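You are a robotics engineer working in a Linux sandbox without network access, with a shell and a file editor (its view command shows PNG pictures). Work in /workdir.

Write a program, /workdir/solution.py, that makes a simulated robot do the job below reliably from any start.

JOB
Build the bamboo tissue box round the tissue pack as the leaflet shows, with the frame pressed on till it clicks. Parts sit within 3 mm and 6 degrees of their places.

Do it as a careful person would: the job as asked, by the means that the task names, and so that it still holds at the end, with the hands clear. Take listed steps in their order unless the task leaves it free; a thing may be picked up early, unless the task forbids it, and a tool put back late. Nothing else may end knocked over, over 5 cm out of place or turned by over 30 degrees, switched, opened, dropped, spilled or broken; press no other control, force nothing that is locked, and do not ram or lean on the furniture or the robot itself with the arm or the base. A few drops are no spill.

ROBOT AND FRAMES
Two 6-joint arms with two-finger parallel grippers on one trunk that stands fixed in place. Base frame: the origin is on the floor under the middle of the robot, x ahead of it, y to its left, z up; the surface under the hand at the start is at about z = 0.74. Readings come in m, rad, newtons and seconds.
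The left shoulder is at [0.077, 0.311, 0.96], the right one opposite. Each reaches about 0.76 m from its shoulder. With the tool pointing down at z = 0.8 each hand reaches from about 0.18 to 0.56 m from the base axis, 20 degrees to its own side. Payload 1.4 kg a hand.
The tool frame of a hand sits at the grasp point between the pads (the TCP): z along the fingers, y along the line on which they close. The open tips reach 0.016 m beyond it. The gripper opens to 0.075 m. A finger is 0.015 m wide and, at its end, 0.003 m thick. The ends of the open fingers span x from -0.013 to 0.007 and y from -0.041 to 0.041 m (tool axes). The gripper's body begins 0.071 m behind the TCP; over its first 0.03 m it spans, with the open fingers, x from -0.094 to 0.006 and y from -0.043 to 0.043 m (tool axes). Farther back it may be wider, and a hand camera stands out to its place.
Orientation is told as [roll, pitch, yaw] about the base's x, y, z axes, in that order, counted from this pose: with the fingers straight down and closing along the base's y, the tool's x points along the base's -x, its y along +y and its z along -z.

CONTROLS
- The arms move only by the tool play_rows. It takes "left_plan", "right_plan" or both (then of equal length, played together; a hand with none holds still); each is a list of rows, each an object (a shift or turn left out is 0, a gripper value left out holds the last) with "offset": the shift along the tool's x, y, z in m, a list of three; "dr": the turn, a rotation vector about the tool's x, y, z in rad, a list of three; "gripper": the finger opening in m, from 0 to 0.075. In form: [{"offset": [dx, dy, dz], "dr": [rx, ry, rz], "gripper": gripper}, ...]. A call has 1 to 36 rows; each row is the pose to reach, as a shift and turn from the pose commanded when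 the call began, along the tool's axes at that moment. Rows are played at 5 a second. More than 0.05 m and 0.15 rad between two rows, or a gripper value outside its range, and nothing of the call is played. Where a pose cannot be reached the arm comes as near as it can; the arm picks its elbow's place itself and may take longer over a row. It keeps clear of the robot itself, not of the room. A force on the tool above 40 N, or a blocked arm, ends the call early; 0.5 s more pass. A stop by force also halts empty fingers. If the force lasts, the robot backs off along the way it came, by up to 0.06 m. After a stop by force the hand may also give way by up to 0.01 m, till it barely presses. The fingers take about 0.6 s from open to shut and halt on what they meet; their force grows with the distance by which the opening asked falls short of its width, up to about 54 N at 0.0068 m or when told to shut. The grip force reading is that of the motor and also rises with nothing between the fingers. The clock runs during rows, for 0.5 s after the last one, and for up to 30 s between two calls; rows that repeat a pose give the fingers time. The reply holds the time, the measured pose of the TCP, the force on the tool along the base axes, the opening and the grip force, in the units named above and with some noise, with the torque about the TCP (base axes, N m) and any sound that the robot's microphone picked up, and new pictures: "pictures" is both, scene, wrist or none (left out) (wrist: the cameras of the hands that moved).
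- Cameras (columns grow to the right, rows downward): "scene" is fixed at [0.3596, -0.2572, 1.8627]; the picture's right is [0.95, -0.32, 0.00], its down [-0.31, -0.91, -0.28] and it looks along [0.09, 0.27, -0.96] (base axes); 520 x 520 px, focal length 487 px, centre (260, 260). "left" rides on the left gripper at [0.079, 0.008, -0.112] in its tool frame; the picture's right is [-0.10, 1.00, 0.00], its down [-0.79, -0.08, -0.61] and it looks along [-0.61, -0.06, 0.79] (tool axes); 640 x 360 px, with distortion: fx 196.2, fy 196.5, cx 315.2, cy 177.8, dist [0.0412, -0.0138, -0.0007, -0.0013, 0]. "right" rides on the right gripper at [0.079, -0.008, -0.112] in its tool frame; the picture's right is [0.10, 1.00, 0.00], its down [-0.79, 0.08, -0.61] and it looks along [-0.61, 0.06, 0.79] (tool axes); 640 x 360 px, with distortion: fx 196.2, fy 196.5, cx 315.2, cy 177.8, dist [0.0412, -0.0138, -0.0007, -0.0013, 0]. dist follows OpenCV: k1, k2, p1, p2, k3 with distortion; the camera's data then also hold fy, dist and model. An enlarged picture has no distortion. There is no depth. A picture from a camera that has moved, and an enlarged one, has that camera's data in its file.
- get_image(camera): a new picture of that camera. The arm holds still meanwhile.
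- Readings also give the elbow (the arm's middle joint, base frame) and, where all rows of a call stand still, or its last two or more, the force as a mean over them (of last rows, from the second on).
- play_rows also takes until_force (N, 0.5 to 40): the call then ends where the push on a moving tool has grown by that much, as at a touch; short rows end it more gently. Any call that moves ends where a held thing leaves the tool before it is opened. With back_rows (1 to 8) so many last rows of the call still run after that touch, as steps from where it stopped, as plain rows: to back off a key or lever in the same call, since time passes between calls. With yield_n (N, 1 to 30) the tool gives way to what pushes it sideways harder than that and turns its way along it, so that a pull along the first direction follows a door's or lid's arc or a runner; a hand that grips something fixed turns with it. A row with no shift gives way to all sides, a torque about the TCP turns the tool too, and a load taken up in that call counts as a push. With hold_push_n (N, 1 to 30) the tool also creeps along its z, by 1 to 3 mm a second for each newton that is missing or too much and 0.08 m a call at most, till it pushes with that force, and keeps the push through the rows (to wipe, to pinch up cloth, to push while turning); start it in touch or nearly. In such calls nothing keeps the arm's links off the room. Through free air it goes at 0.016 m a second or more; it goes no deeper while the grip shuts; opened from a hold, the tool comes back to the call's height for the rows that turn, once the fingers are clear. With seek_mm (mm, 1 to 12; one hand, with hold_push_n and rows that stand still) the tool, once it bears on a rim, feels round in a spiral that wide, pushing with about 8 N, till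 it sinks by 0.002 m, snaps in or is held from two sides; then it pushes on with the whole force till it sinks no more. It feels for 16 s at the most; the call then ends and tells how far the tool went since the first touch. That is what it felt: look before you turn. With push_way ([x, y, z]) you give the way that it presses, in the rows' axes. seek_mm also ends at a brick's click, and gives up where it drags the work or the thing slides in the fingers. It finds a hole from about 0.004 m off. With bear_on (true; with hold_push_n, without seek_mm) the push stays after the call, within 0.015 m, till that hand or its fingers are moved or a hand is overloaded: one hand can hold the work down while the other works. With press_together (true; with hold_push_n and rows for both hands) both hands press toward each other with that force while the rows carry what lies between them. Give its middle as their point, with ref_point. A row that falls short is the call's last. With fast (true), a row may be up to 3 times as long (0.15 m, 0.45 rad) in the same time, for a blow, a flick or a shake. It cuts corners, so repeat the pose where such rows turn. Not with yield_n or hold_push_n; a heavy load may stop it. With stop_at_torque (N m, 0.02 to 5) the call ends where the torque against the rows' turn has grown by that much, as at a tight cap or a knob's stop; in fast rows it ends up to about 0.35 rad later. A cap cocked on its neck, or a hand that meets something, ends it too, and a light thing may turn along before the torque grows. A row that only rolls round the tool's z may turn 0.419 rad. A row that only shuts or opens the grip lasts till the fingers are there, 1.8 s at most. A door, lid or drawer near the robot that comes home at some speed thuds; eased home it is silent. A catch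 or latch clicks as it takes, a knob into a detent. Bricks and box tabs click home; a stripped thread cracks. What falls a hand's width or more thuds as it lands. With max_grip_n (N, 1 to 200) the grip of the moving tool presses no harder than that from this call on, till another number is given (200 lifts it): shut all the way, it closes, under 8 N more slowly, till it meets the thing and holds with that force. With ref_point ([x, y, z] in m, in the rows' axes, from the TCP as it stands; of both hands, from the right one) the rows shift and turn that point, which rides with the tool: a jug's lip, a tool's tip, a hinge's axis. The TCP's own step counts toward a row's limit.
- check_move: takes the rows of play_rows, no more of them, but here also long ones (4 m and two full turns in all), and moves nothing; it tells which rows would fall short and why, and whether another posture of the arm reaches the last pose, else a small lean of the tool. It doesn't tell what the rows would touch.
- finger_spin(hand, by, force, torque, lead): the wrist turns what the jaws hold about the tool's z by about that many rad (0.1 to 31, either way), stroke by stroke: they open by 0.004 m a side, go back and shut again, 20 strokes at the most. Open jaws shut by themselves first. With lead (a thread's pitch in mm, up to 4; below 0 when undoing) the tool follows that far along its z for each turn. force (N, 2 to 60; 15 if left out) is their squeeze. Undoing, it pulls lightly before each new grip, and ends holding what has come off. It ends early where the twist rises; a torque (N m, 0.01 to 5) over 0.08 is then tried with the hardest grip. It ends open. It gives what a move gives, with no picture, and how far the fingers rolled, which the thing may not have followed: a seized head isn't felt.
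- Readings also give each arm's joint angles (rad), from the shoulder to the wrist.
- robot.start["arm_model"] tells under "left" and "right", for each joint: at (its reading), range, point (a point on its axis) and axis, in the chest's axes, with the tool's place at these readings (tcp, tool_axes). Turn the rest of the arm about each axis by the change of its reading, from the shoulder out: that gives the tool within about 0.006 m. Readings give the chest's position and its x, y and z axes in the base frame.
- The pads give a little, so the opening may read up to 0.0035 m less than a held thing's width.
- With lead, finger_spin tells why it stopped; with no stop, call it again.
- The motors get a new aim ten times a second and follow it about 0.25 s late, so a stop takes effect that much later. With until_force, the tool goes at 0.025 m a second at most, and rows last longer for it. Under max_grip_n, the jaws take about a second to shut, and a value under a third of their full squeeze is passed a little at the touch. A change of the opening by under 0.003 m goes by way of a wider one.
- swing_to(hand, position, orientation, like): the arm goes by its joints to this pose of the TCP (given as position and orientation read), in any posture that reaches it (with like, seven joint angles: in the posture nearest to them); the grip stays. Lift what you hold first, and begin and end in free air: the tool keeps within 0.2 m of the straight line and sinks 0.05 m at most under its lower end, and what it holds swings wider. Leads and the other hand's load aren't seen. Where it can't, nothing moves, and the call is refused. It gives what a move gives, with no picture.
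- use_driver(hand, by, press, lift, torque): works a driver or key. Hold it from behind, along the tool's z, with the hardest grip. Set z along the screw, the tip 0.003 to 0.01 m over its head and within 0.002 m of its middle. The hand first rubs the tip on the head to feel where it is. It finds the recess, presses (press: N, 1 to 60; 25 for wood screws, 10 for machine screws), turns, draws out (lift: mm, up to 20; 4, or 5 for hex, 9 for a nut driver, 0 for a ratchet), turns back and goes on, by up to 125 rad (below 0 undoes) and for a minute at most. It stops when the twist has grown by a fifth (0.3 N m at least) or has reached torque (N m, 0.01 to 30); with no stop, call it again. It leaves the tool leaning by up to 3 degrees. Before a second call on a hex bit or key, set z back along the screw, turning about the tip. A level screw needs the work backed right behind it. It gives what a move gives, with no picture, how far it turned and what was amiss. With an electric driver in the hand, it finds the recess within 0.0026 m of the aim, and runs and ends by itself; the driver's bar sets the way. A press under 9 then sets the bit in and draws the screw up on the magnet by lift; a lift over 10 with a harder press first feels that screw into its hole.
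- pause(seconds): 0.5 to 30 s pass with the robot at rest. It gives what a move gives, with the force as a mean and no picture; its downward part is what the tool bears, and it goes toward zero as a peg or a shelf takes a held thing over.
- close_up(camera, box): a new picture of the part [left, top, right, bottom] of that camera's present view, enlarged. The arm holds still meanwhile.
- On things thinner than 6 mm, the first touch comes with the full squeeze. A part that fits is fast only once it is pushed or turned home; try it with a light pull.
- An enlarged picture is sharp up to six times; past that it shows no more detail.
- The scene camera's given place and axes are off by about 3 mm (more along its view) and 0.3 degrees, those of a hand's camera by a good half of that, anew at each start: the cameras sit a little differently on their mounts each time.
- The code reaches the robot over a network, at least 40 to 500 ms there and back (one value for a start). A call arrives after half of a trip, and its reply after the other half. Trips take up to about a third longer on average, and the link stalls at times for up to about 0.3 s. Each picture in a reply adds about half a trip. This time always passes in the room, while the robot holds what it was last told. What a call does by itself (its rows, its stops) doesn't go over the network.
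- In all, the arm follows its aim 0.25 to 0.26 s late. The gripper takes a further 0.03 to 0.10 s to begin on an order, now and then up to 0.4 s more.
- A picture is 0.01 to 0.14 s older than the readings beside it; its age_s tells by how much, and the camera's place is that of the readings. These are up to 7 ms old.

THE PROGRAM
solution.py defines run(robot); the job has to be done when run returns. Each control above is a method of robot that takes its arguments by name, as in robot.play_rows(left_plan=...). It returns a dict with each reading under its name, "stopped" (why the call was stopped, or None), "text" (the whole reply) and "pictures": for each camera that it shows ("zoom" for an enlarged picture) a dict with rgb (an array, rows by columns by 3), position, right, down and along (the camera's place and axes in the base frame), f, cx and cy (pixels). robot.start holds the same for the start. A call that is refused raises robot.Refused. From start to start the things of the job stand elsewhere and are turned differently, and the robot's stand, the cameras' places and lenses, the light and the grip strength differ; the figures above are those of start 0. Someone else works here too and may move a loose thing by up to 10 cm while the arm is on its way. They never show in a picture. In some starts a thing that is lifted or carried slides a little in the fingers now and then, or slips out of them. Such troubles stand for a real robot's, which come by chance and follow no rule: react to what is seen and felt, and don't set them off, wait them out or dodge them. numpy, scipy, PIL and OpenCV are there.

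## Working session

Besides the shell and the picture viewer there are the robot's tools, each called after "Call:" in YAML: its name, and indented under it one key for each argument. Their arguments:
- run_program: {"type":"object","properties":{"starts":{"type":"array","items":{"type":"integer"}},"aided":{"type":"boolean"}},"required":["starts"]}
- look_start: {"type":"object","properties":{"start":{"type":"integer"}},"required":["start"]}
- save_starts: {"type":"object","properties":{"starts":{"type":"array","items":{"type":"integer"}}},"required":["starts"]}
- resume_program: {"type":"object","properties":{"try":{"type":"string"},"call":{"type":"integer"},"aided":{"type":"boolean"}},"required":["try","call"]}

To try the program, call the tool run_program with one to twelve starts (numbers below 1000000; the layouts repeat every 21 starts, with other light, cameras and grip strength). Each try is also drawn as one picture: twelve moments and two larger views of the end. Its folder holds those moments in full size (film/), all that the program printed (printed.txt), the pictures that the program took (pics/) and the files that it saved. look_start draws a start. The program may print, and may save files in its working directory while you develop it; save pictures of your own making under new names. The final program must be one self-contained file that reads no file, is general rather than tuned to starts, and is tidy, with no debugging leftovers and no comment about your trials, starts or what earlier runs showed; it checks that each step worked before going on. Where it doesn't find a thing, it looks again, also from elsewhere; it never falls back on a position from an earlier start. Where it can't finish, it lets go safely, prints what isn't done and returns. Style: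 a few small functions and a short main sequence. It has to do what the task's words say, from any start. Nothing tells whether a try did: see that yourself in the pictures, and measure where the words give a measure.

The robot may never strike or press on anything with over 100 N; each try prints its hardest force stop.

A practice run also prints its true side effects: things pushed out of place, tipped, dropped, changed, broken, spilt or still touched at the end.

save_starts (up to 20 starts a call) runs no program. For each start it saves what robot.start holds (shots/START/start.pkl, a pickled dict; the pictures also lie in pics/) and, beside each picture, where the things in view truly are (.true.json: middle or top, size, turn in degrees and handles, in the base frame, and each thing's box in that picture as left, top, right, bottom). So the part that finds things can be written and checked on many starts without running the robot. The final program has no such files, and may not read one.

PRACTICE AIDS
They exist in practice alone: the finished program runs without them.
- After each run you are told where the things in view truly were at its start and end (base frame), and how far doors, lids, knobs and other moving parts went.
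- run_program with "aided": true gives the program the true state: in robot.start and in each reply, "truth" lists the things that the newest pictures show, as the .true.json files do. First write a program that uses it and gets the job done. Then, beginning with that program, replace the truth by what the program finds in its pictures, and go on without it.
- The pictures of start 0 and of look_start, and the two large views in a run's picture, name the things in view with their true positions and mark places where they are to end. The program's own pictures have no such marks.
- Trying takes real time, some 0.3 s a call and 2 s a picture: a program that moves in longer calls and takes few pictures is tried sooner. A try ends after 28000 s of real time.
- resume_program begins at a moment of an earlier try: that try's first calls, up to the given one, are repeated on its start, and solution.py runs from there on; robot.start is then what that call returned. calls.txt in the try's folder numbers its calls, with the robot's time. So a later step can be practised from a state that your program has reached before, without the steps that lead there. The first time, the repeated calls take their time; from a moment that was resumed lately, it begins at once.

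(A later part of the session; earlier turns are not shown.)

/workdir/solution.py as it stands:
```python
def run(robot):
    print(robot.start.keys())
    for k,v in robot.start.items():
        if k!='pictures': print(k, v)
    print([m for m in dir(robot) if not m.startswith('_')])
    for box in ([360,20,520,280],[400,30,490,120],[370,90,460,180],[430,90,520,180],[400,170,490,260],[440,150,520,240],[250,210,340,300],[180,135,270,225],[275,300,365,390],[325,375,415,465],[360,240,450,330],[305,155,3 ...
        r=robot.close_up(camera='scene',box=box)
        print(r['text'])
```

View /workdir/pics/m1.png

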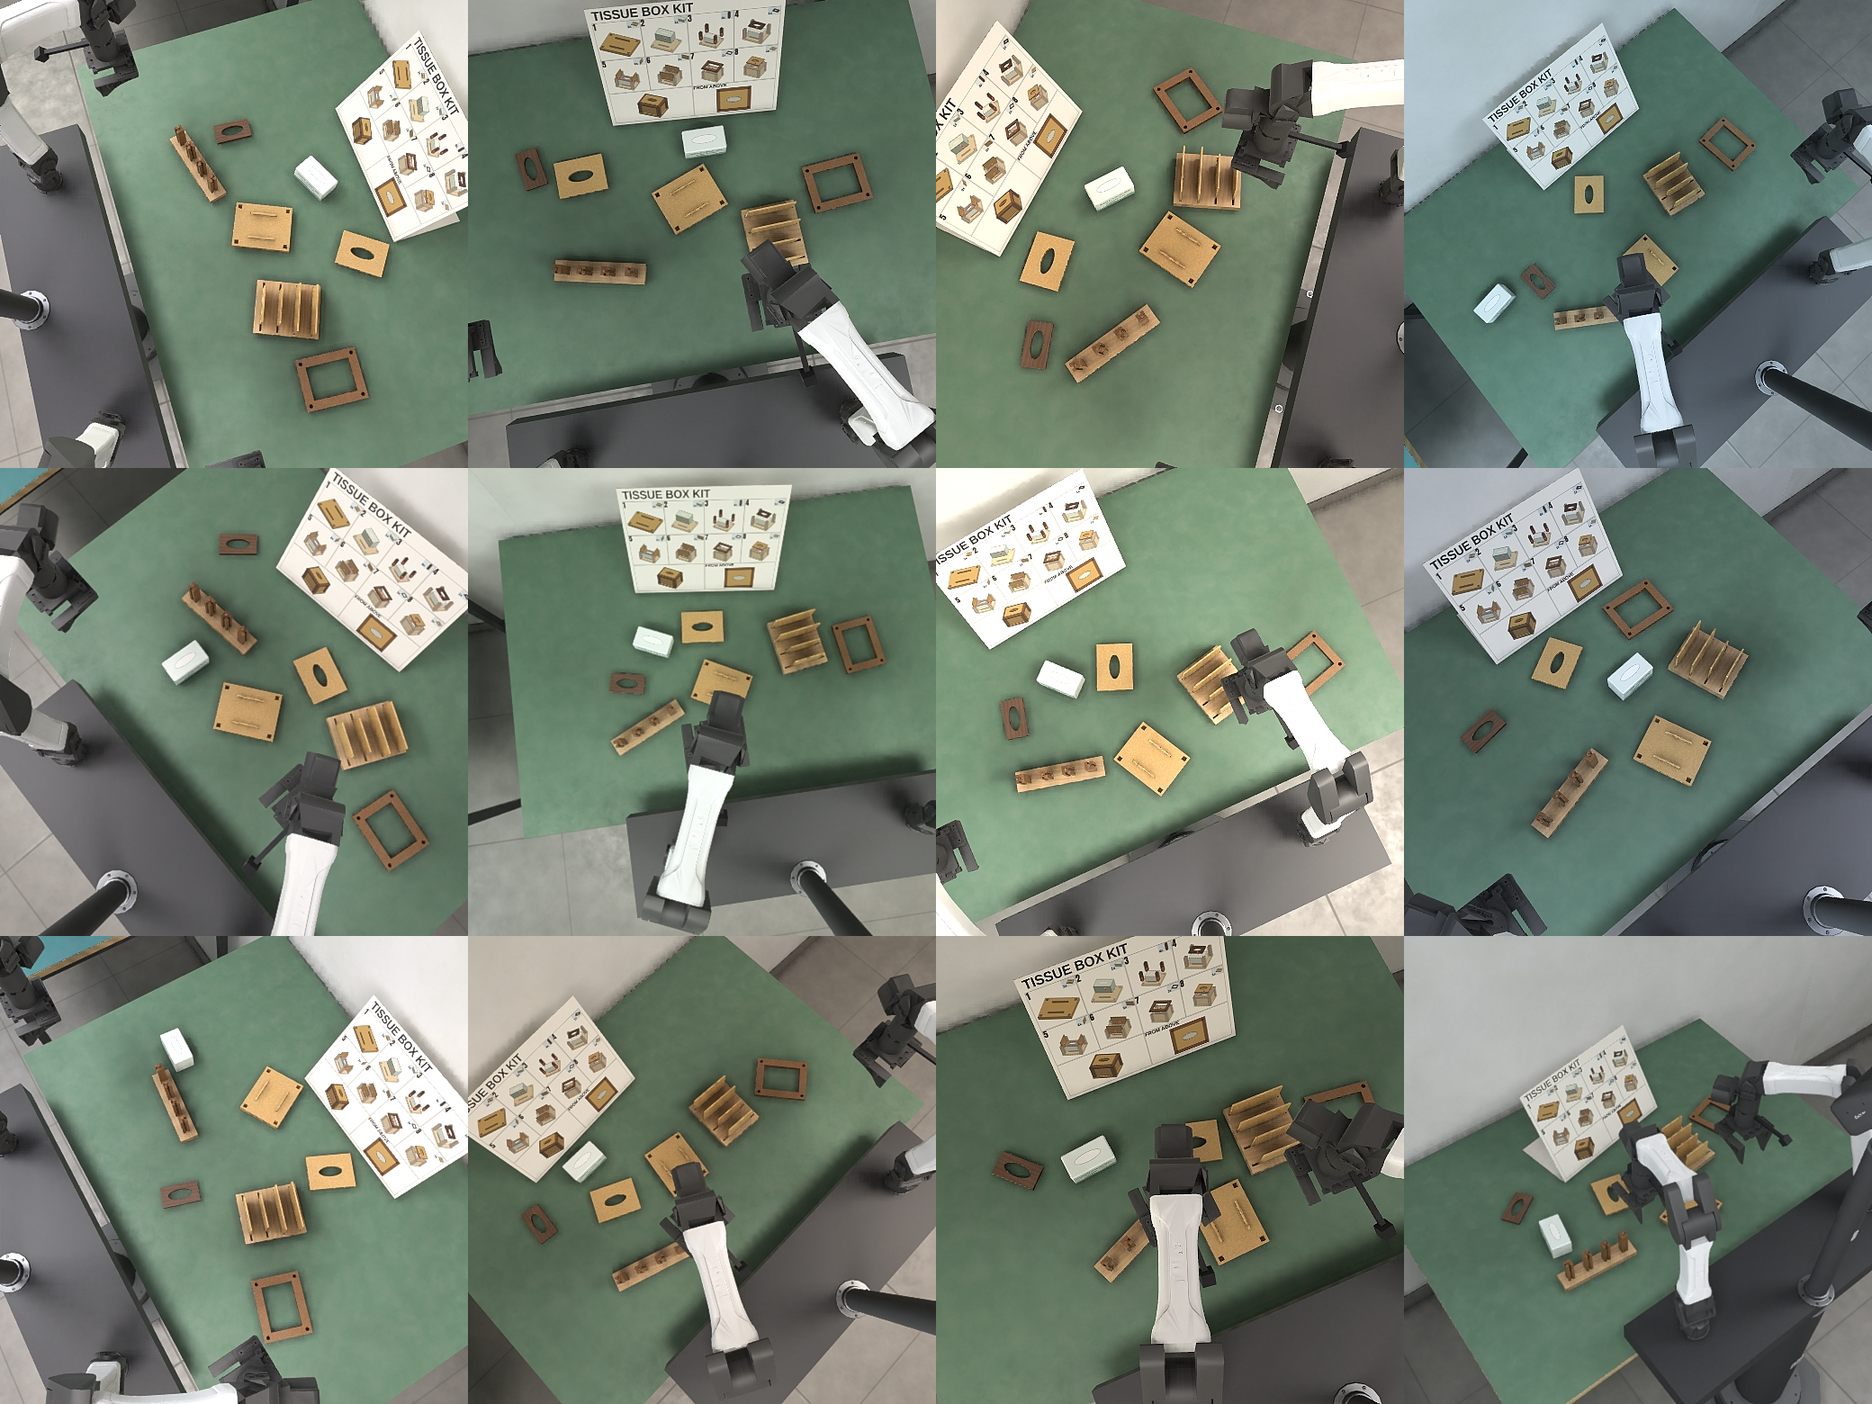

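View /workdir/pics/m2.png

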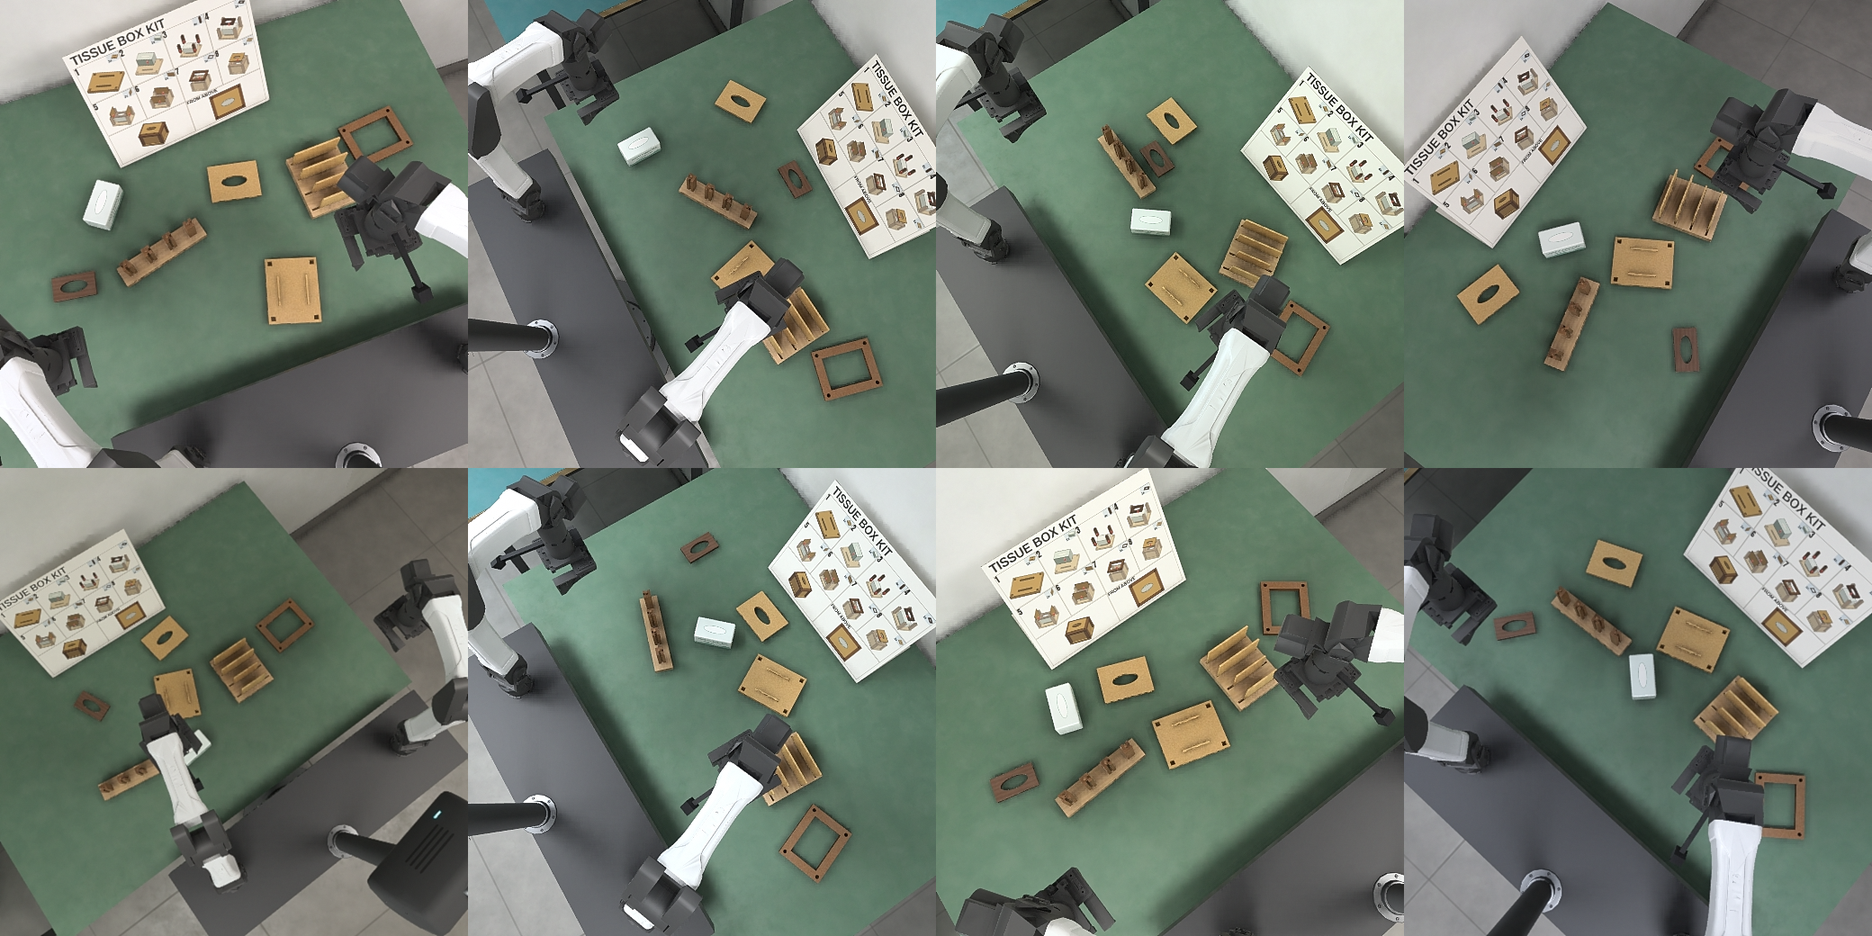

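```bash
cd /workdir; python3 -c "
import pickle,numpy as np
np.set_printoptions(precision=4,suppress=True,linewidth=150)
from scipy.spatial.transform import Rotation as Ro
for i in (0,3,7,11):
  s=pickle.load(open(f'shots/{i}/start.pkl','rb'))
  print(s['pictures']['left'].keys(), {k:v for k,v in s['pictures']['left'].items() if k not in('rgb','position','right','down','along')})
  for h in ('left','right'):
    m=s['arm_model'][h]
    q0=np.array(m['at']); P=np.array(m['point']);A=np.array(m['axis'])
    # bring to zero config
    T=np.eye(4); pts=[];ax=[]
    q=np.array([0,0,0,np.pi/2,np.pi/2,np.pi/2,0])
    for j in range(7):
        pts.append(T[:3,:3]@P[j]+T[:3,3]); ax.append(T[:3,:3]@A[j])
        if j==2: continue
        R=Ro.from_rotvec(A[j]/np.linalg.norm(A[j])*(q[j]-q0[j])).as_matrix(); D=np.eye(4);D[:3,:3]=R;D[:3,3]=P[j]-R@P[j]; T=T@D
    print(i,h); print(np.c_[pts,ax]); print(T[:3,:3]@m['tcp']+T[:3,3], (T[:3,:3]@np.array(m['tool_axes']).T).T.ravel())
    p=s['pictures'][h]
    r=s[h+'_orientation']; Rt=Ro.from_euler('xyz',r).as_matrix()@np.diag([-1,1,-1])
    print(' cam in tool',Rt.T@(p['position']-np.array(s[h+'_position'])),Rt.T@p['right'],Rt.T@p['down'],Rt.T@p['along'],p['f'],p['cx'],p['cy'])
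" | head -90
```

```text
dict_keys(['position', 'right', 'down', 'along', 'f', 'cx', 'cy', 'fy', 'dist', 'model', 'age_s', 'rgb']) {'f': 196.2, 'cx': 315.2, 'cy': 177.8, 'fy': 196.5, 'dist': array([ 0.0412, -0.0138, -0.0007, -0.0013,  0.    ]), 'model': 'radial', 'age_s': 0.036}
0 left
[[ 0.06    0.3    -0.0409  0.      0.     -1.    ]
 [ 0.08    0.2999 -0.      0.      1.      0.    ]
 [ 0.08    0.2999 -0.      0.      0.      0.    ]
 [ 0.08    0.3     0.264   0.      1.      0.    ]
 [ 0.325   0.2999  0.324   0.      1.      0.    ]
 [ 0.3644  0.3     0.25    1.     -0.      0.    ]
 [ 0.325   0.3     0.2147  0.     -0.      1.    ]]
[0.2809 0.3    0.0837] [-1.  0. -0.  0.  1.  0. -0.  0. -1.]
 cam in tool [ 0.08    0.0081 -0.1131] [-0.0977  0.9953 -0.0001] [-0.788  -0.0775 -0.6108] [-0.6079 -0.0596  0.7917] 196.2 315.2 177.8
0 right
[[ 0.06   -0.3    -0.0409  0.      0.      1.    ]
 [ 0.08   -0.3    -0.      0.0001  1.      0.    ]
 [ 0.08   -0.3    -0.      0.      0.      0.    ]
 [ 0.08   -0.2999  0.264   0.0001  1.     -0.    ]
 [ 0.325  -0.3     0.324   0.0001  1.      0.    ]
 [ 0.3645 -0.3     0.25   -1.     -0.      0.    ]
 [ 0.3249 -0.3     0.2147 -0.0001  0.     -1.    ]]
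[ 0.281  -0.3     0.0837] [-1.      0.0001  0.      0.0001  1.      0.     -0.0001  0.     -1.    ]
 cam in tool [ 0.0792 -0.0078 -0.1129] [ 0.0976  0.9952 -0.0002] [-0.7875  0.0771 -0.6115] [-0.6085  0.0598  0.7913] 196.2 315.2 177.8
dict_keys(['position', 'right', 'down', 'along', 'f', 'cx', 'cy', 'fy', 'dist', 'model', 'age_s', 'rgb']) {'f': 196.2, 'cx': 315.2, 'cy': 177.8, 'fy': 196.5, 'dist': array([ 0.0412, -0.0138, -0.0007, -0.0013,  0.    ]), 'model': 'radial', 'age_s': 0.046}
3 left
[[ 0.06    0.3    -0.0409  0.      0.     -1.    ]
 [ 0.08    0.2999  0.     -0.      1.      0.    ]
 [ 0.08    0.2999  0.      0.      0.      0.    ]
 [ 0.08    0.3     0.264  -0.      1.      0.    ]
 [ 0.325   0.3     0.324  -0.      1.      0.    ]
 [ 0.3645  0.3     0.2499  1.      0.      0.    ]
 [ 0.3251  0.3     0.2147  0.     -0.0001  1.    ]]
[0.281  0.3001 0.0836] [-1.     -0.0001  0.     -0.0001  1.     -0.     -0.      0.0001 -1.    ]
 cam in tool [ 0.0797  0.0068 -0.1133] [-0.0956  0.9955 -0.0001] [-0.7867 -0.0756 -0.6127] [-0.6098 -0.0585  0.7903] 196.2 315.2 177.8
3 right
[[ 0.06   -0.3    -0.0409  0.      0.      1.    ]
 [ 0.08   -0.3     0.      0.0001  1.      0.    ]
 [ 0.08   -0.3     0.      0.      0.      0.    ]
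 [ 0.08   -0.3     0.264   0.0001  1.     -0.    ]
 [ 0.325  -0.3     0.324   0.0001  1.     -0.    ]
 [ 0.3646 -0.3     0.25   -0.9999 -0.      0.    ]
 [ 0.325  -0.3     0.2147  0.      0.     -1.    ]]
[ 0.281  -0.3     0.0838] [-1.      0.0001  0.      0.0001  1.      0.      0.      0.     -1.    ]
 cam in tool [ 0.0794 -0.0078 -0.113 ] [0.0977 0.9953 0.0005] [-0.7871  0.0776 -0.612 ] [-0.6092  0.0593  0.7908] 196.2 315.2 177.8
dict_keys(['position', 'right', 'down', 'along', 'f', 'cx', 'cy', 'fy', 'dist', 'model', 'age_s', 'rgb']) {'f': 196.2, 'cx': 315.2, 'cy': 177.8, 'fy': 196.5, 'dist': array([ 0.0412, -0.0138, -0.0007, -0.0013,  0.    ]), 'model': 'radial', 'age_s': 0.029}
7 left
[[ 0.06    0.3    -0.0409  0.      0.     -1.    ]
 [ 0.08    0.3     0.      0.0001  1.      0.    ]
 [ 0.08    0.3     0.      0.      0.      0.    ]
 [ 0.08    0.3     0.264   0.0001  1.     -0.    ]
 [ 0.325   0.3     0.3241  0.0001  1.     -0.    ]
 [ 0.3645  0.3     0.25    1.     -0.0001  0.0001]
 [ 0.325   0.3     0.2148 -0.0001 -0.      1.    ]]
[0.281  0.3    0.0838] [-1.0001  0.0001 -0.0001  0.0001  1.     -0.0001  0.0001  0.     -1.    ]
 cam in tool [ 0.08    0.0073 -0.1129] [-0.0971  0.9953 -0.0006] [-0.7861 -0.0771 -0.6133] [-0.6104 -0.0589  0.7899] 196.2 315.2 177.8
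7 right
[[ 0.06   -0.3    -0.0409  0.      0.      1.    ]
 [ 0.08   -0.3     0.      0.      1.      0.    ]
 [ 0.08   -0.3     0.      0.      0.      0.    ]
 [ 0.0799 -0.3     0.264   0.      1.     -0.    ]
 [ 0.325  -0.3     0.3241  0.      1.      0.    ]
 [ 0.3645 -0.3     0.25   -1.      0.     -0.0001]
 [ 0.325  -0.3     0.2148  0.0001  0.0001 -1.    ]]
[ 0.281  -0.3     0.0837] [-1.      0.0001 -0.0001  0.0001  1.      0.0001  0.0001  0.0001 -1.    ]
 cam in tool [ 0.0789 -0.008  -0.1132] [ 0.0979  0.9952 -0.0013] [-0.787   0.0767 -0.6122] [-0.6091  0.0609  0.7907] 196.2 315.2 177.8
dict_keys(['position', 'right', 'down', 'along', 'f', 'cx', 'cy', 'fy', 'dist', 'model', 'age_s', 'rgb']) {'f': 196.2, 'cx': 315.2, 'cy': 177.8, 'fy': 196.5, 'dist': array([ 0.0412, -0.0138, -0.0007, -0.0013,  0.    ]), 'model': 'radial', 'age_s': 0.029}
11 left
[[ 0.06    0.3    -0.0409  0.      0.     -1.    ]
 [ 0.08    0.3     0.      0.      1.      0.    ]
 [ 0.08    0.3     0.      0.      0.      0.    ]
 [ 0.08    0.3     0.264   0.      1.      0.    ]
 [ 0.325   0.2999  0.324   0.      1.      0.    ]
 [ 0.3646  0.3     0.25    1.     -0.      0.0001]
 [ 0.325   0.3     0.2147 -0.0001  0.0001  1.    ]]
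[0.2811 0.3    0.0837] [-1.     -0.0001 -0.0001 -0.0001  1.     -0.0001  0.0001 -0.0001 -1.    ]
 cam in tool [ 0.0782  0.0079 -0.1131] [-0.0995  0.9951 -0.0009] [-0.786  -0.0792 -0.613 ] [-0.6101 -0.0602  0.79  ] 196.2 315.2 177.8
11 right
[[ 0.06   -0.3    -0.0409  0.      0.      1.    ]
 [ 0.08   -0.2999  0.     -0.0001  1.      0.    ]
 [ 0.08   -0.2999  0.      0.      0.      0.    ]
 [ 0.08   -0.3     0.264  -0.0001  1.     -0.    ]
 [ 0.325  -0.3     0.324  -0.0001  1.     -0.    ]
 [ 0.3645 -0.3     0.25   -1.     -0.0001 -0.0002]
 [ 0.3251 -0.3     0.2147  0.0001 -0.     -1.    ]]
[ 0.2811 -0.3     0.0837] [-1.     -0.     -0.0001 -0.      1.     -0.      0.0001 -0.     -1.    ]
 cam in tool [ 0.0792 -0.0074 -0.1131] [ 0.0955  0.9954 -0.001 ] [-0.7867  0.0749 -0.6128] [-0.6099  0.0592  0.7902] 196.2 315.2 177.8
```

```bash
mkdir -p /workdir/src /workdir/dev; cd /workdir; cat > src/a_kin.py <<'E'
import itertools
import math

import cv2
import numpy as np
from scipy.spatial.transform import Rotation

# ---------------------------------------------------------------- poses

X, Y, Z = np.eye(3)
DOWN = np.diag([-1.0, 1.0, -1.0])


def rot(vector):
    return cv2.Rodrigues(np.asarray(vector, float))[0]


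def rotvec(matrix):
    return Rotation.from_matrix(matrix[:3, :3]).as_rotvec()


def pose(position=(0, 0, 0), matrix=np.eye(3)):
    out = np.eye(4)
    out[:3, :3], out[:3, 3] = matrix, position
    return out


def flat(x, y, z, yaw=0.0):
    return pose((x, y, z), rot(Z * yaw))


def inv(t):
    return pose(-t[:3, :3].T @ t[:3, 3], t[:3, :3].T)


def apply(t, points):
    return np.asarray(points, float) @ t[:3, :3].T + t[:3, 3]


def shifted(t, vector):
    return pose(t[:3, 3] + vector, t[:3, :3])


def yaw_of(t):
    return math.atan2(t[1, 0], t[0, 0])


def wrap(angle, period=2 * math.pi):
    return (angle + period / 2) % period - period / 2


# ---------------------------------------------------------------- arm kinematics

SIDE = {"left": 1.0, "right": -1.0}
UPPER, FORE, FORE_BEND = 0.264, math.hypot(0.245, 0.06), math.atan2(0.06, 0.245)
WRIST, HAND, HAND_OFFSET = 0.074, 0.1663, 0.044
Q_LOW = np.array([-2.583, -1.536, 0.035, -1.536, 0.035, -2.059])
Q_HIGH = np.array([3.019, 2.059, 3.054, 1.536, 3.107, 2.059])


def chain(hand, q):
    """Tool pose, and a point and the axis of each of the six joints."""
    s = SIDE[hand]
    point = np.array([0.06, 0.3 * s, 0.96])
    frame, points, axes = np.eye(3), [], []
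    steps = ((-s * Z, 0, (0.02, 0, 0)), (Y, 0, (0, 0, UPPER)), (Y, 1, (0.245, 0, 0.06)),
             (Y, 1, (0, 0, -WRIST)), (s * X, 1, (0, 0, 0)), (s * Z, 0, (-HAND_OFFSET, 0, -HAND)))
    for angle, (axis, square, link) in zip(q, steps):
        points.append(point)
        axes.append(frame @ axis)
        frame = frame @ rot(axis * (angle - square * math.pi / 2))
        point = point + frame @ link
    return pose(point, frame @ DOWN), np.array(points), np.array(axes)


def forward(hand, q):
    return chain(hand, q)[0]


def inverse(hand, tool):
    """Joint angles for a tool pose and their margin (rad) to the limits; below 0 is out of reach."""
    s = SIDE[hand]
    wrist = tool[:3, 3] - HAND_OFFSET * tool[:3, 0] - HAND * tool[:3, 2] - (0.06, 0.3 * s, 0.96)
    heading = math.atan2(wrist[1], wrist[0])
    c, n = math.cos(heading), math.sin(heading)
    local = np.array([[c, n, 0], [-n, c, 0], [0, 0, 1]]) @ tool[:3, :3]
    pitch = math.atan2(-local[0, 2], -local[2, 2])
    lean = math.asin(min(1.0, max(-1.0, local[1, 2])))
    roll = yaw_of(rot(-X * lean) @ rot(-Y * pitch) @ local @ DOWN)
    out = math.hypot(wrist[0], wrist[1]) - 0.02 + WRIST * math.sin(pitch)
    up = wrist[2] + WRIST * math.cos(pitch)
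    span = math.hypot(out, up)
    cosine = (span ** 2 - UPPER ** 2 - FORE ** 2) / (2 * UPPER * FORE)
    bend = math.acos(min(1.0, max(-1.0, cosine)))
    q2 = math.atan2(out, up) - math.atan2(FORE * math.sin(bend), UPPER + FORE * math.cos(bend))
    q3 = bend + FORE_BEND
    q = np.array([-s * heading, q2, q3, wrap(pitch - q2 - q3 + math.pi), s * lean + math.pi / 2, s * roll])
    stretch = bend - 0.25 if cosine < 1 else -0.25 - 10 * (cosine - 1)
    return q, min(stretch, (q - Q_LOW).min(), (Q_HIGH - q).min())
E
cat > dev/t_kin.py <<'E'
import sys,pickle; sys.path.insert(0,'src')
from a_kin import *
np.set_printoptions(precision=4,suppress=True,linewidth=150)
for i in (0,3,7):
  s=pickle.load(open(f'shots/{i}/start.pkl','rb'))
  for h in SIDE:
    q=np.delete(s['arm_model'][h]['at'],2); T=forward(h,q)
    print(T[:3,3]-s[h+'_position'], Rotation.from_matrix(T[:3,:3]@DOWN).as_euler('xyz')-s[h+'_orientation'], inverse(h,T)[0]-q, inverse(h,T)[1])
rng=np.random.default_rng(0)
e=0
for k in range(1000):
    q=rng.uniform([-1,0,.4,-1.4,.2,-2],[1,1.5,2,1.4,2.9,2]);h=('left','right')[k%2]
    d=np.abs(inverse(h,forward(h,q))[0]-q).max()
    e+=d>1e-6
print(e)
E
python3 dev/t_kin.py
```

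```text
[-0.0003  0.      0.    ] [-0.001   0.001   0.0005] [ 0.  0.  0. -0.  0.  0.] 0.30188000000000104
[ 0.0003 -0.     -0.    ] [-0.0012  0.0003  0.0007] [ 0. -0.  0.  0.  0.  0.] 0.3025799999999994
[ 0.0001 -0.0001 -0.    ] [-0.0002 -0.0002  0.0012] [ 0.  0.  0. -0.  0.  0.] 0.2713300000000012
[-0.0002  0.     -0.0002] [-0.0006  0.0002 -0.0002] [ 0. -0.  0.  0.  0.  0.] 0.30169999999999986
[-0.0001  0.0003 -0.0003] [ 0.0003 -0.0003  0.001 ] [ 0. -0.  0.  0.  0.  0.] 0.07759999999999989
[0.0002 0.0001 0.0001] [0.0009 0.0007 0.0007] [-0. -0.  0. -0.  0. -0.] 0.30292000000000074
0
```

```bash
cd /workdir; cat > dev/rec.py <<'E'

import pickle, time
class Rec:
    def __init__(s, robot):
        s.r=robot; s.start=robot.start; s.Refused=robot.Refused; s.log=[]; s.t0=time.time()
    def __getattr__(s, name):
        def f(**k):
            t=time.time()
            r=getattr(s.r,name)(**k)
            s.log.append((name,k,{a:b for a,b in r.items() if a!='pictures'},time.time()-t))
            return r
        return f
    def save(s):
        pickle.dump(s.log,open('log.pkl','wb'))
        print('real', time.time()-s.t0)
np.set_printoptions(precision=4,suppress=True,linewidth=170)
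def swing(robot,hand,T):
    return robot.swing_to(hand=hand,position=[float(v) for v in T[:3,3]],orientation=[float(v) for v in Rotation.from_matrix(T[:3,:3]@DOWN).as_euler('xyz')])
def tool(x,y,z,yaw=0,tilt=0,lean=0):
    return pose((x,y,z),rot(Z*yaw)@rot(-Y*tilt)@rot(X*lean)@DOWN)
def qof(r,h): return np.delete(r[h+'_joint angles'],2)
def rows(cmd,targets,g=None):
    out=[]
    for T in targets:
        D=inv(cmd)@T; row={'offset':[float(v) for v in D[:3,3]],'dr':[float(v) for v in rotvec(D)]}
        if g is not None: row['gripper']=g
        out.append(row)
    return out
E
cat > dev/e1.py <<'E'
def run(robot):
    robot=Rec(robot)
    try: go(robot)
    finally: robot.save()
def go(robot):
    def sw(h,T):
        r=swing(robot,h,T); q,m=inverse(h,T)
        print(h,'t',r['time'],'dq',qof(r,h)-q,'dp',np.array(r[h+'_position'])-T[:3,3],'F',r[h+'_force'],r['stopped'],round(m,2))
        return r
    r=sw('right',tool(.25,-.5,.93)); print(r['text'])
    h='left'
    T=tool(.34,.06,.88); r=sw(h,T)
    robot.get_image(camera=h)
    robot.close_up(camera=h,box=[160,90,480,270])
    robot.close_up(camera=h,box=[240,110,400,200])
    # joint staircase
    q0=inverse(h,T)[0]; cmd=T
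    for j in range(6):
        for d in (.005,.01,.02,.03,.05,.03,.02,.01,0,-.01,-.02,-.03,-.05,0):
            q=q0.copy(); q[j]+=d; N=forward(h,q)
            r=robot.play_rows(left_plan=rows(cmd,[N])); cmd=N
            print(j,d,r['time'],qof(r,h)-q0,r['left_force'])
    print(r['text'])
    for T in (tool(.34,.06,.80),tool(.36,.06,.80,1.0),tool(.36,.08,.80,-2.0),tool(.34,.06,.88,0,.4)):
        sw(h,T); robot.get_image(camera=h); robot.close_up(camera=h,box=[160,30,480,210])
    sw(h,tool(.36,.2,.93))
    for T in (tool(.40,.25,.88),tool(.42,.25,.88,1.3),tool(.42,.25,.88,-1.3)):
        sw(h,T); robot.get_image(camera=h); robot.close_up(camera=h,box=[160,30,480,210]); robot.close_up(camera=h,box=[260,110,370,172])
    robot.get_image(camera='scene')
E
cat src/a_kin.py dev/rec.py dev/e1.py > solution.py
```

```text
(no output)
```

Call:
run_program:
  starts: [10]

```text
start 10: the program ran to its end; ended at 82 s after 115 calls; force stops 0; side effects: none; picture: runs/003_start10/film.png
truly, at the start (base frame, m): floor board middle [0.36, 0.062, 0.751], turned -177.0 degrees; grooved post middle [0.37, 0.327, 0.794], turned -65.0 degrees; grooved post middle [0.393, 0.277, 0.794], turned 25.0 degrees; grooved post middle [0.416, 0.227, 0.794], turned 25.0 degrees; grooved post middle [0.439, 0.177, 0.794], turned 115.0 degrees; short panel middle [0.452, -0.095, 0.783], turned -90.0 degrees; short panel middle [0.494, -0.095, 0.783], turned -90.0 degrees; long panel middle [0.536, -0.095, 0.783], turned -90.0 degrees; long panel middle [0.578, -0.095, 0.783], turned -90.0 degrees; tissue pack middle [0.6, 0.29, 0.765], turned -84.0 degrees; press plate middle [0.643, 0.446, 0.745], turned 46.0 degrees; slotted lid middle [0.552, 0.065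, 0.747], turned -105.0 degrees; box frame middle [0.486, -0.278, 0.746], turned 83.0 degrees; post stand middle [0.405, 0.252, 0.749], turned -65.0 degrees; panel rack middle [0.515, -0.095, 0.75], turned -90.0 degrees
truly, at the end (base frame, m): floor board middle [0.36, 0.062, 0.751], turned -177.0 degrees; grooved post middle [0.37, 0.327, 0.794], turned -65.0 degrees; grooved post middle [0.393, 0.277, 0.794], turned 25.0 degrees; grooved post middle [0.416, 0.227, 0.794], turned 25.0 degrees; grooved post middle [0.439, 0.177, 0.794], turned 115.0 degrees; short panel middle [0.452, -0.095, 0.783], turned -90.0 degrees; short panel middle [0.494, -0.095, 0.783], turned -90.0 degrees; long panel middle [0.536, -0.095, 0.783], turned -90.0 degrees; long panel middle [0.578, -0.095, 0.783], turned -90.0 degrees; tissue pack middle [0.6, 0.29, 0.765], turned -84.0 degrees; press plate middle [0.643, 0.446, 0.745], turned 46.0 degrees; slotted lid middle [0.552, 0.065, 0.747], turned -105.0 degrees; box frame middle [0.486, -0.278, 0.746], turned 83.0 degrees; post stand middle [0.405, 0.252, 0.749], turned -65.0 degrees; panel rack middle [0.515, -0.095, 0.75], turned -90.0 degrees
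5 0.03 63.5 [ 0.0015 -0.0005 -0.004   0.0079  0.0002  0.0375] [0.2, 0.6, -0.8]
5 0.02 64.3 [ 0.0015 -0.0005 -0.002   0.0079  0.0002  0.0275] [-0.7, 1.4, 0.0]
5 0.01 65.0 [ 0.0015  0.0035 -0.009   0.0079  0.0002  0.0115] [-2.2, 2.0, 0.9]
5 0 65.8 [ 0.0015  0.0015 -0.004   0.0059  0.0002  0.0065] [0.7, 0.2, 1.0]
5 -0.01 66.6 [ 0.0015 -0.0005 -0.001   0.0049  0.0002 -0.0035] [-2.7, 1.9, -1.2]
5 -0.02 67.4 [ 0.0015 -0.0005 -0.001   0.0029  0.0002 -0.0145] [-0.1, -0.5, 0.0]
5 -0.03 68.2 [ 0.0015 -0.0005 -0.002   0.0029  0.0002 -0.0235] [-0.1, 0.4, -0.7]
5 -0.05 69.0 [-0.0005 -0.0005 -0.002   0.0029  0.0002 -0.0455] [-1.8, 0.9, -0.6]
5 0 69.8 [ 0.0015 -0.0005 -0.002   0.0029  0.0002  0.0015] [0.6, -0.1, 0.1]
time: 69.8
left_position: [0.3398, 0.0595, 0.8809]
left_orientation: [0.0, 0.0, 0.0]
left_force: [0.6, -0.1, 0.1]
left_wrist_torque: [-0.01, 0.02, -0.04]
left_finger_gap: 0.0749
left_gripper_force: 0.1
left_joint angles: [0.639, 0.555, 0.0, 1.51, 1.077, 1.571, 0.639]
left_elbow: [0.1863, 0.2062, 1.1853]
right_position: [0.2494, -0.5005, 0.93]
right_orientation: [-0.003, 0.005, 0.0]
right_force: [0.3, -0.7, 1.3]
right_wrist_torque: [-0.06, 0.05, -0.01]
right_finger_gap: 0.075
right_gripper_force: 0.1
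right_joint angles: [-0.707, 0.155, 0.0, 1.857, 1.129, 1.576, -0.707]
right_elbow: [0.1046, -0.3401, 1.2222]
left joints allow a turn about the tool's z of: [2.793, -1.396]
chest position: [0.0, -0.0001, 0.96]
chest axes: [[1.0, 0.0, 0.0], [0.0, 1.0, 0.0], [0.0, 0.0, 1.0]]
left t 70.7 dq [ 0.0015 -0.0037 -0.0024  0.0005  0.0002  0.0035] dp [ 0.0004 -0.001   0.0014] F [-0.9, 0.1, 2.7] None 0.73
left t 72.0 dq [ 0.      0.0037 -0.0039  0.0016  0.0002  0.    ] dp [ 0.0001 -0.0001 -0.0006] F [2.4, -2.0, -0.9] None 0.5
left t 74.1 dq [-0.0004  0.0019 -0.0063  0.0059  0.0002  0.0046] dp [-0.0001 -0.0007  0.0006] F [-1.5, 1.7, 0.0] None 0.78
left t 75.9 dq [-0.0016  0.0011  0.0012 -0.0008 -0.0045 -0.0037] dp [-0.0006  0.0006 -0.0014] F [-1.5, 1.4, -1.3] None 0.88
left t 77.3 dq [ 0.0011 -0.0015  0.0032 -0.0033  0.0002  0.0001] dp [-0.0001 -0.0003 -0.0001] F [-1.6, 1.1, -0.5] None 0.36
left t 78.1 dq [ 0.0015 -0.0033  0.002  -0.0013  0.0032  0.0015] dp [-0.0001  0.0003  0.0008] F [-0.7, 1.3, 0.1] None 0.49
left t 79.8 dq [ 0.0026  0.0041 -0.0052  0.0046  0.0032 -0.0014] dp [ 0.0003  0.     -0.0005] F [-4.0, 0.5, -1.4] None 0.52
left t 81.8 dq [-0.0006 -0.004   0.0038 -0.0034  0.0002  0.0044] dp [0.     0.0003 0.0004] F [-2.4, -0.1, -0.2] None 0.5
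real 103.63432931900024
```

```bash
cd /workdir; d=$(ls -d runs/* | tail -1); echo $d; cat $d/printed.txt; ls $d $d/pics
```

```text
runs/003_start10
right t 2.0 dq [ 0.0002  0.0022 -0.0009  0.0001  0.0092  0.0002] dp [-0.0011 -0.0011 -0.0001] F [0.6, -2.0, -0.4] None 0.41
time: 2.0
left_position: [0.3561, 0.1701, 0.9605]
left_orientation: [-0.005, 0.0, -0.004]
left_force: [0.1, -0.8, -0.5]
left_wrist_torque: [0.02, 0.03, -0.02]
left_finger_gap: 0.0749
left_gripper_force: 0.1
left_joint angles: [0.363, 0.353, 0.0, 1.485, 1.3, 1.566, 0.36]
left_elbow: [0.1633, 0.2611, 1.2067]
right_position: [0.2489, -0.5011, 0.9299]
right_orientation: [-0.005, 0.007, -0.002]
right_force: [0.6, -2.0, -0.4]
right_wrist_torque: [-0.02, 0.02, -0.03]
right_finger_gap: 0.075
right_gripper_force: 0.1
right_joint angles: [-0.707, 0.157, 0.0, 1.857, 1.129, 1.58, -0.707]
right_elbow: [0.105, -0.3401, 1.2223]
chest position: [0.0, -0.0001, 0.96]
chest axes: [[1.0, -0.0001, 0.0], [0.0001, 1.0, 0.0], [0.0, 0.0, 1.0]]
left t 2.9 dq [-0.0025 -0.0025  0.001  -0.0011 -0.0038 -0.0035] dp [0.     0.0002 0.001 ] F [-2.8, 2.7, -1.6] None 0.46
0 0.005 4.2 [ 0.0035  0.0015 -0.004   0.0029 -0.0038 -0.0005] [-1.6, 1.9, 0.2]
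0 0.01 4.9 [ 0.0085 -0.0005 -0.001   0.0009 -0.0048 -0.0035] [2.0, -0.7, 0.8]
0 0.02 5.7 [ 0.0205  0.0015 -0.004   0.0049  0.0022 -0.0005] [-2.2, 1.6, -0.4]
0 0.03 6.5 [ 0.0275  0.0015 -0.002   0.0049  0.0002 -0.0025] [0.5, 0.2, -0.2]
0 0.05 7.3 [ 0.0485  0.0015 -0.004   0.0049  0.0002 -0.0005] [-0.7, 1.7, 0.8]
0 0.03 8.1 [ 0.0295  0.0015 -0.002   0.0049  0.0002 -0.0025] [-0.2, 0.0, -0.6]
0 0.02 8.9 [ 0.0185  0.0015 -0.002   0.0049  0.0002 -0.0035] [-0.9, 0.9, 0.0]
0 0.01 9.7 [ 0.0105  0.0045 -0.004   0.0029  0.0002 -0.0025] [-1.3, 0.6, -0.5]
0 0 10.4 [ 0.0015  0.0045 -0.006   0.0049  0.0002 -0.0025] [-1.4, 1.3, 0.7]
0 -0.01 11.2 [-0.0095  0.0045 -0.006   0.0029  0.0002 -0.0025] [0.2, 0.5, -0.4]
0 -0.02 12.0 [-0.0195  0.0045 -0.006   0.0049  0.0002 -0.0025] [-1.6, 0.6, -0.9]
0 -0.03 12.8 [-0.0285  0.0035 -0.004   0.0049  0.0002 -0.0035] [2.6, -2.2, -0.9]
0 -0.05 13.6 [-0.0495 -0.0005  0.006  -0.0041  0.0022 -0.0025] [-2.8, 0.3, -0.7]
0 0 14.4 [-0.0005 -0.0005  0.006  -0.0021  0.0002 -0.0005] [-1.9, 1.0, -0.3]
1 0.005 15.2 [-0.0005 -0.0005  0.01   -0.0081  0.0002 -0.0005] [0.8, -1.7, -0.1]
1 0.01 16.0 [-0.0005  0.0095 -0.002   0.0009  0.0002 -0.0005] [-1.5, 0.8, 0.3]
1 0.02 16.8 [-0.0005  0.0165  0.003  -0.0041  0.0002 -0.0005] [-1.2, 0.5, -0.6]
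1 0.03 17.6 [-0.0005  0.0255  0.005  -0.0021 -0.0018 -0.0005] [-2.7, 2.5, 0.2]
1 0.05 18.3 [-0.0005  0.0465  0.003  -0.0021  0.0002 -0.0005] [-0.3, 0.1, 1.3]
1 0.03 19.1 [ 0.0015  0.0345 -0.004   0.0029  0.0022  0.0015] [2.1, -1.6, -0.9]
1 0.02 19.9 [0.0015 0.0205 0.001  0.0009 0.0002 0.0035] [3.6, -2.1, -0.3]
1 0.01 20.7 [ 0.0035  0.0135 -0.004   0.0029  0.0002  0.0035] [3.8, -2.1, -0.4]
1 0 21.5 [ 0.0035  0.0065 -0.009   0.0059  0.0002  0.0015] [3.2, -2.1, 0.4]
1 -0.01 22.3 [ 0.0035 -0.0055 -0.008   0.0059  0.0002  0.0015] [5.2, -2.2, -0.9]
1 -0.02 23.1 [ 0.0035 -0.0145 -0.006   0.0049  0.0002  0.0015] [3.8, -2.5, -0.5]
1 -0.03 23.9 [ 0.0035 -0.0235 -0.008   0.0059  0.0002  0.0015] [1.6, -0.8, -0.7]
1 -0.05 24.7 [ 0.0015 -0.0455 -0.004   0.0049  0.0002  0.0015] [3.6, -2.7, 0.6]
1 0 25.4 [-0.0005 -0.0055  0.001   0.0009 -0.0018 -0.0005] [0.8, 0.0, 1.8]
2 0.005 26.2 [-0.0005 -0.0005  0.001   0.0029 -0.0018 -0.0005] [-1.5, 0.7, -0.1]
2 0.01 27.1 [ 0.0015 -0.0025  0.015  -0.0021 -0.0018 -0.0005] [-1.8, 1.5, -1.2]
2 0.02 27.9 [-0.0005 -0.0025  0.022  -0.0011 -0.0038 -0.0005] [2.1, -0.9, -0.2]
2 0.03 28.7 [ 0.0035 -0.0025  0.031   0.0009  0.0022  0.0015] [1.4, -1.1, 0.5]
2 0.05 29.5 [-0.0005 -0.0005  0.05    0.0009 -0.0018 -0.0025] [2.3, -1.7, 1.1]
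2 0.03 30.3 [ 0.0035  0.0035  0.024   0.0059  0.0022 -0.0005] [-1.3, 1.6, 1.1]
2 0.02 31.1 [ 0.0035  0.0045  0.01    0.0079  0.0022 -0.0025] [-2.3, 1.1, -0.4]
2 0.01 31.9 [ 0.0035  0.0045  0.003   0.0049  0.0022 -0.0025] [-0.7, 1.1, -1.5]
2 0 32.7 [ 0.0035  0.0045 -0.006   0.0049  0.0022 -0.0005] [2.6, -0.9, 0.2]
2 -0.01 33.5 [ 0.0035  0.0065 -0.016   0.0049  0.0022  0.0035] [-1.5, 0.8, -1.3]
2 -0.02 34.2 [ 0.0035  0.0045 -0.025   0.0029  0.0022  0.0035] [3.7, -2.3, -0.3]
2 -0.03 35.0 [ 0.0035  0.0035 -0.035   0.0049  0.0022  0.0035] [2.5, -2.3, 0.3]
2 -0.05 35.8 [ 0.0035  0.0065 -0.06    0.0079  0.0032  0.0035] [-2.3, 2.3, -0.5]
2 0 36.6 [ 0.0015  0.0035 -0.008   0.0059  0.0002  0.0035] [2.6, -2.2, 0.7]
3 0.005 37.4 [ 0.0035  0.0035 -0.002   0.0049  0.0002  0.0035] [1.8, -1.9, 0.7]
3 0.01 38.2 [ 0.0035  0.0015 -0.001   0.0059  0.0002  0.0035] [2.5, -0.3, 0.4]
3 0.02 39.0 [ 0.0015 -0.0005 -0.001   0.0169  0.0002  0.0035] [1.5, -1.1, -0.4]
3 0.03 39.8 [ 0.0015 -0.0035  0.003   0.0239  0.0002  0.0015] [1.3, -1.1, 0.6]
3 0.05 40.5 [ 0.0035  0.0015 -0.004   0.0529  0.0002  0.0035] [-3.6, 2.2, -1.2]
3 0.03 41.3 [ 0.0015  0.0035 -0.002   0.0329 -0.0018  0.0015] [0.7, -1.8, 0.5]
3 0.02 42.1 [ 0.0035  0.0035 -0.006   0.0269  0.0002  0.0035] [2.9, -1.7, -0.6]
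3 0.01 42.9 [ 0.0035  0.0065 -0.009   0.0189  0.0002  0.0035] [0.3, 0.7, 0.7]
3 0 43.7 [ 0.0035  0.0045 -0.006   0.0059  0.0002  0.0035] [0.8, -0.7, 0.1]
3 -0.01 44.5 [ 0.0035  0.0045 -0.006  -0.0021  0.0002  0.0035] [0.7, -1.1, -0.3]
3 -0.02 45.3 [ 0.0035  0.0045 -0.008  -0.0131  0.0002  0.0035] [2.6, -2.0, -0.8]
3 -0.03 46.1 [ 0.0045  0.0035 -0.004  -0.0221  0.0002  0.0035] [-1.0, 1.0, -0.6]
3 -0.05 46.9 [-0.0005 -0.0005  0.003  -0.0491 -0.0018  0.0015] [-1.8, -0.2, -0.3]
3 0 47.7 [ 0.0045 -0.0005 -0.004   0.0009  0.0022  0.0035] [1.1, -1.4, -0.1]
4 0.005 48.5 [ 0.0045  0.0015 -0.002   0.0009  0.0022  0.0035] [0.7, -0.4, -0.4]
4 0.01 49.2 [ 0.0035  0.0015 -0.002   0.0029  0.0072  0.0035] [0.8, 0.5, -0.5]
4 0.02 50.0 [ 0.0015  0.0035 -0.006   0.0059  0.0122  0.0035] [1.4, -1.6, 0.6]
4 0.03 50.8 [ 0.0035  0.0015 -0.002   0.0029  0.0282  0.0045] [0.0, -0.2, -0.5]
4 0.05 51.6 [ 0.0045 -0.0005  0.001  -0.0011  0.0502  0.0035] [2.6, -2.7, 0.6]
4 0.03 52.4 [ 0.0015 -0.0005  0.003  -0.0021  0.0352  0.0015] [1.3, -1.5, 0.3]
4 0.02 53.2 [ 0.0015 -0.0005  0.001  -0.0011  0.0242  0.0015] [0.4, 0.6, -0.7]
4 0.01 54.0 [ 0.0015  0.0035 -0.006   0.0059  0.0142  0.0015] [-1.8, 1.8, 0.0]
4 0 54.8 [ 0.0015  0.0015 -0.002   0.0009  0.0052  0.0015] [0.6, -0.5, 0.2]
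4 -0.01 55.6 [ 0.0015 -0.0005  0.003  -0.0021 -0.0038  0.0015] [1.3, -1.3, -0.2]
4 -0.02 56.4 [-0.0005 -0.0005 -0.001  -0.0011 -0.0158  0.0015] [3.4, -1.7, 0.6]
4 -0.03 57.1 [ 0.0015 -0.0025  0.003   0.0009 -0.0258  0.0015] [-1.7, 2.2, -0.3]
4 -0.05 57.9 [ 0.0015 -0.0025 -0.002   0.0029 -0.0468  0.0015] [3.1, -1.2, 0.7]
4 0 58.7 [ 0.0015 -0.0035  0.005  -0.0011 -0.0038  0.0015] [2.9, -2.7, -0.7]
5 0.005 59.5 [-0.0005 -0.0025  0.003   0.0009 -0.0048 -0.0005] [0.1, 1.0, -1.2]
5 0.01 60.3 [ 0.0035 -0.0005 -0.004   0.0049  0.0002  0.0105] [-1.7, 0.9, -0.3]
5 0.02 61.1 [ 0.0015 -0.0005 -0.002   0.0049  0.0002  0.0185] [0.5, -1.1, -0.4]
5 0.03 61.9 [ 0.0035 -0.0005 -0.002   0.0049  0.0002  0.0295] [-1.2, 0.6, 0.6]
5 0.05 62.7 [ 0.0015 -0.0005 -0.001   0.0049  0.0002  0.0445] [0.5, -1.1, -0.2]
5 0.03 63.5 [ 0.0015 -0.0005 -0.004   0.0079  0.0002  0.0375] [0.2, 0.6, -0.8]
5 0.02 64.3 [ 0.0015 -0.0005 -0.002   0.0079  0.0002  0.0275] [-0.7, 1.4, 0.0]
5 0.01 65.0 [ 0.0015  0.0035 -0.009   0.0079  0.0002  0.0115] [-2.2, 2.0, 0.9]
5 0 65.8 [ 0.0015  0.0015 -0.004   0.0059  0.0002  0.0065] [0.7, 0.2, 1.0]
5 -0.01 66.6 [ 0.0015 -0.0005 -0.001   0.0049  0.0002 -0.0035] [-2.7, 1.9, -1.2]
5 -0.02 67.4 [ 0.0015 -0.0005 -0.001   0.0029  0.0002 -0.0145] [-0.1, -0.5, 0.0]
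5 -0.03 68.2 [ 0.0015 -0.0005 -0.002   0.0029  0.0002 -0.0235] [-0.1, 0.4, -0.7]
5 -0.05 69.0 [-0.0005 -0.0005 -0.002   0.0029  0.0002 -0.0455] [-1.8, 0.9, -0.6]
5 0 69.8 [ 0.0015 -0.0005 -0.002   0.0029  0.0002  0.0015] [0.6, -0.1, 0.1]
time: 69.8
left_position: [0.3398, 0.0595, 0.8809]
left_orientation: [0.0, 0.0, 0.0]
left_force: [0.6, -0.1, 0.1]
left_wrist_torque: [-0.01, 0.02, -0.04]
left_finger_gap: 0.0749
left_gripper_force: 0.1
left_joint angles: [0.639, 0.555, 0.0, 1.51, 1.077, 1.571, 0.639]
left_elbow: [0.1863, 0.2062, 1.1853]
right_position: [0.2494, -0.5005, 0.93]
right_orientation: [-0.003, 0.005, 0.0]
right_force: [0.3, -0.7, 1.3]
right_wrist_torque: [-0.06, 0.05, -0.01]
right_finger_gap: 0.075
right_gripper_force: 0.1
right_joint angles: [-0.707, 0.155, 0.0, 1.857, 1.129, 1.576, -0.707]
right_elbow: [0.1046, -0.3401, 1.2222]
left joints allow a turn about the tool's z of: [2.793, -1.396]
chest position: [0.0, -0.0001, 0.96]
chest axes: [[1.0, 0.0, 0.0], [0.0, 1.0, 0.0], [0.0, 0.0, 1.0]]
left t 70.7 dq [ 0.0015 -0.0037 -0.0024  0.0005  0.0002  0.0035] dp [ 0.0004 -0.001   0.0014] F [-0.9, 0.1, 2.7] None 0.73
left t 72.0 dq [ 0.      0.0037 -0.0039  0.0016  0.0002  0.    ] dp [ 0.0001 -0.0001 -0.0006] F [2.4, -2.0, -0.9] None 0.5
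left t 74.1 dq [-0.0004  0.0019 -0.0063  0.0059  0.0002  0.0046] dp [-0.0001 -0.0007  0.0006] F [-1.5, 1.7, 0.0] None 0.78
left t 75.9 dq [-0.0016  0.0011  0.0012 -0.0008 -0.0045 -0.0037] dp [-0.0006  0.0006 -0.0014] F [-1.5, 1.4, -1.3] None 0.88
left t 77.3 dq [ 0.0011 -0.0015  0.0032 -0.0033  0.0002  0.0001] dp [-0.0001 -0.0003 -0.0001] F [-1.6, 1.1, -0.5] None 0.36
left t 78.1 dq [ 0.0015 -0.0033  0.002  -0.0013  0.0032  0.0015] dp [-0.0001  0.0003  0.0008] F [-0.7, 1.3, 0.1] None 0.49
left t 79.8 dq [ 0.0026  0.0041 -0.0052  0.0046  0.0032 -0.0014] dp [ 0.0003  0.     -0.0005] F [-4.0, 0.5, -1.4] None 0.52
left t 81.8 dq [-0.0006 -0.004   0.0038 -0.0034  0.0002  0.0044] dp [0.     0.0003 0.0004] F [-2.4, -0.1, -0.2] None 0.5
real 103.63432931900024
runs/003_start10:
calls.txt
film
film.png
log.pkl
pics
printed.txt
solution.py

runs/003_start10/pics:
000_left.json
000_left.png
000_right.json
000_right.png
000_scene.json
000_scene.png
003_left.json
003_left.png
004_zoom.json
004_zoom.png
005_zoom.json
005_zoom.png
103_left.json
103_left.png
104_zoom.json
104_zoom.png
107_left.json
107_left.png
108_zoom.json
108_zoom.png
110_left.json
110_left.png
111_zoom.json
111_zoom.png
113_left.json
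113_left.png
114_zoom.json
114_zoom.png
118_left.json
118_left.png
119_zoom.json
119_zoom.png
120_zoom.json
120_zoom.png
122_left.json
122_left.png
123_zoom.json
123_zoom.png
124_zoom.json
124_zoom.png
126_left.json
126_left.png
127_zoom.json
127_zoom.png
128_zoom.json
128_zoom.png
129_scene.json
129_scene.png
```

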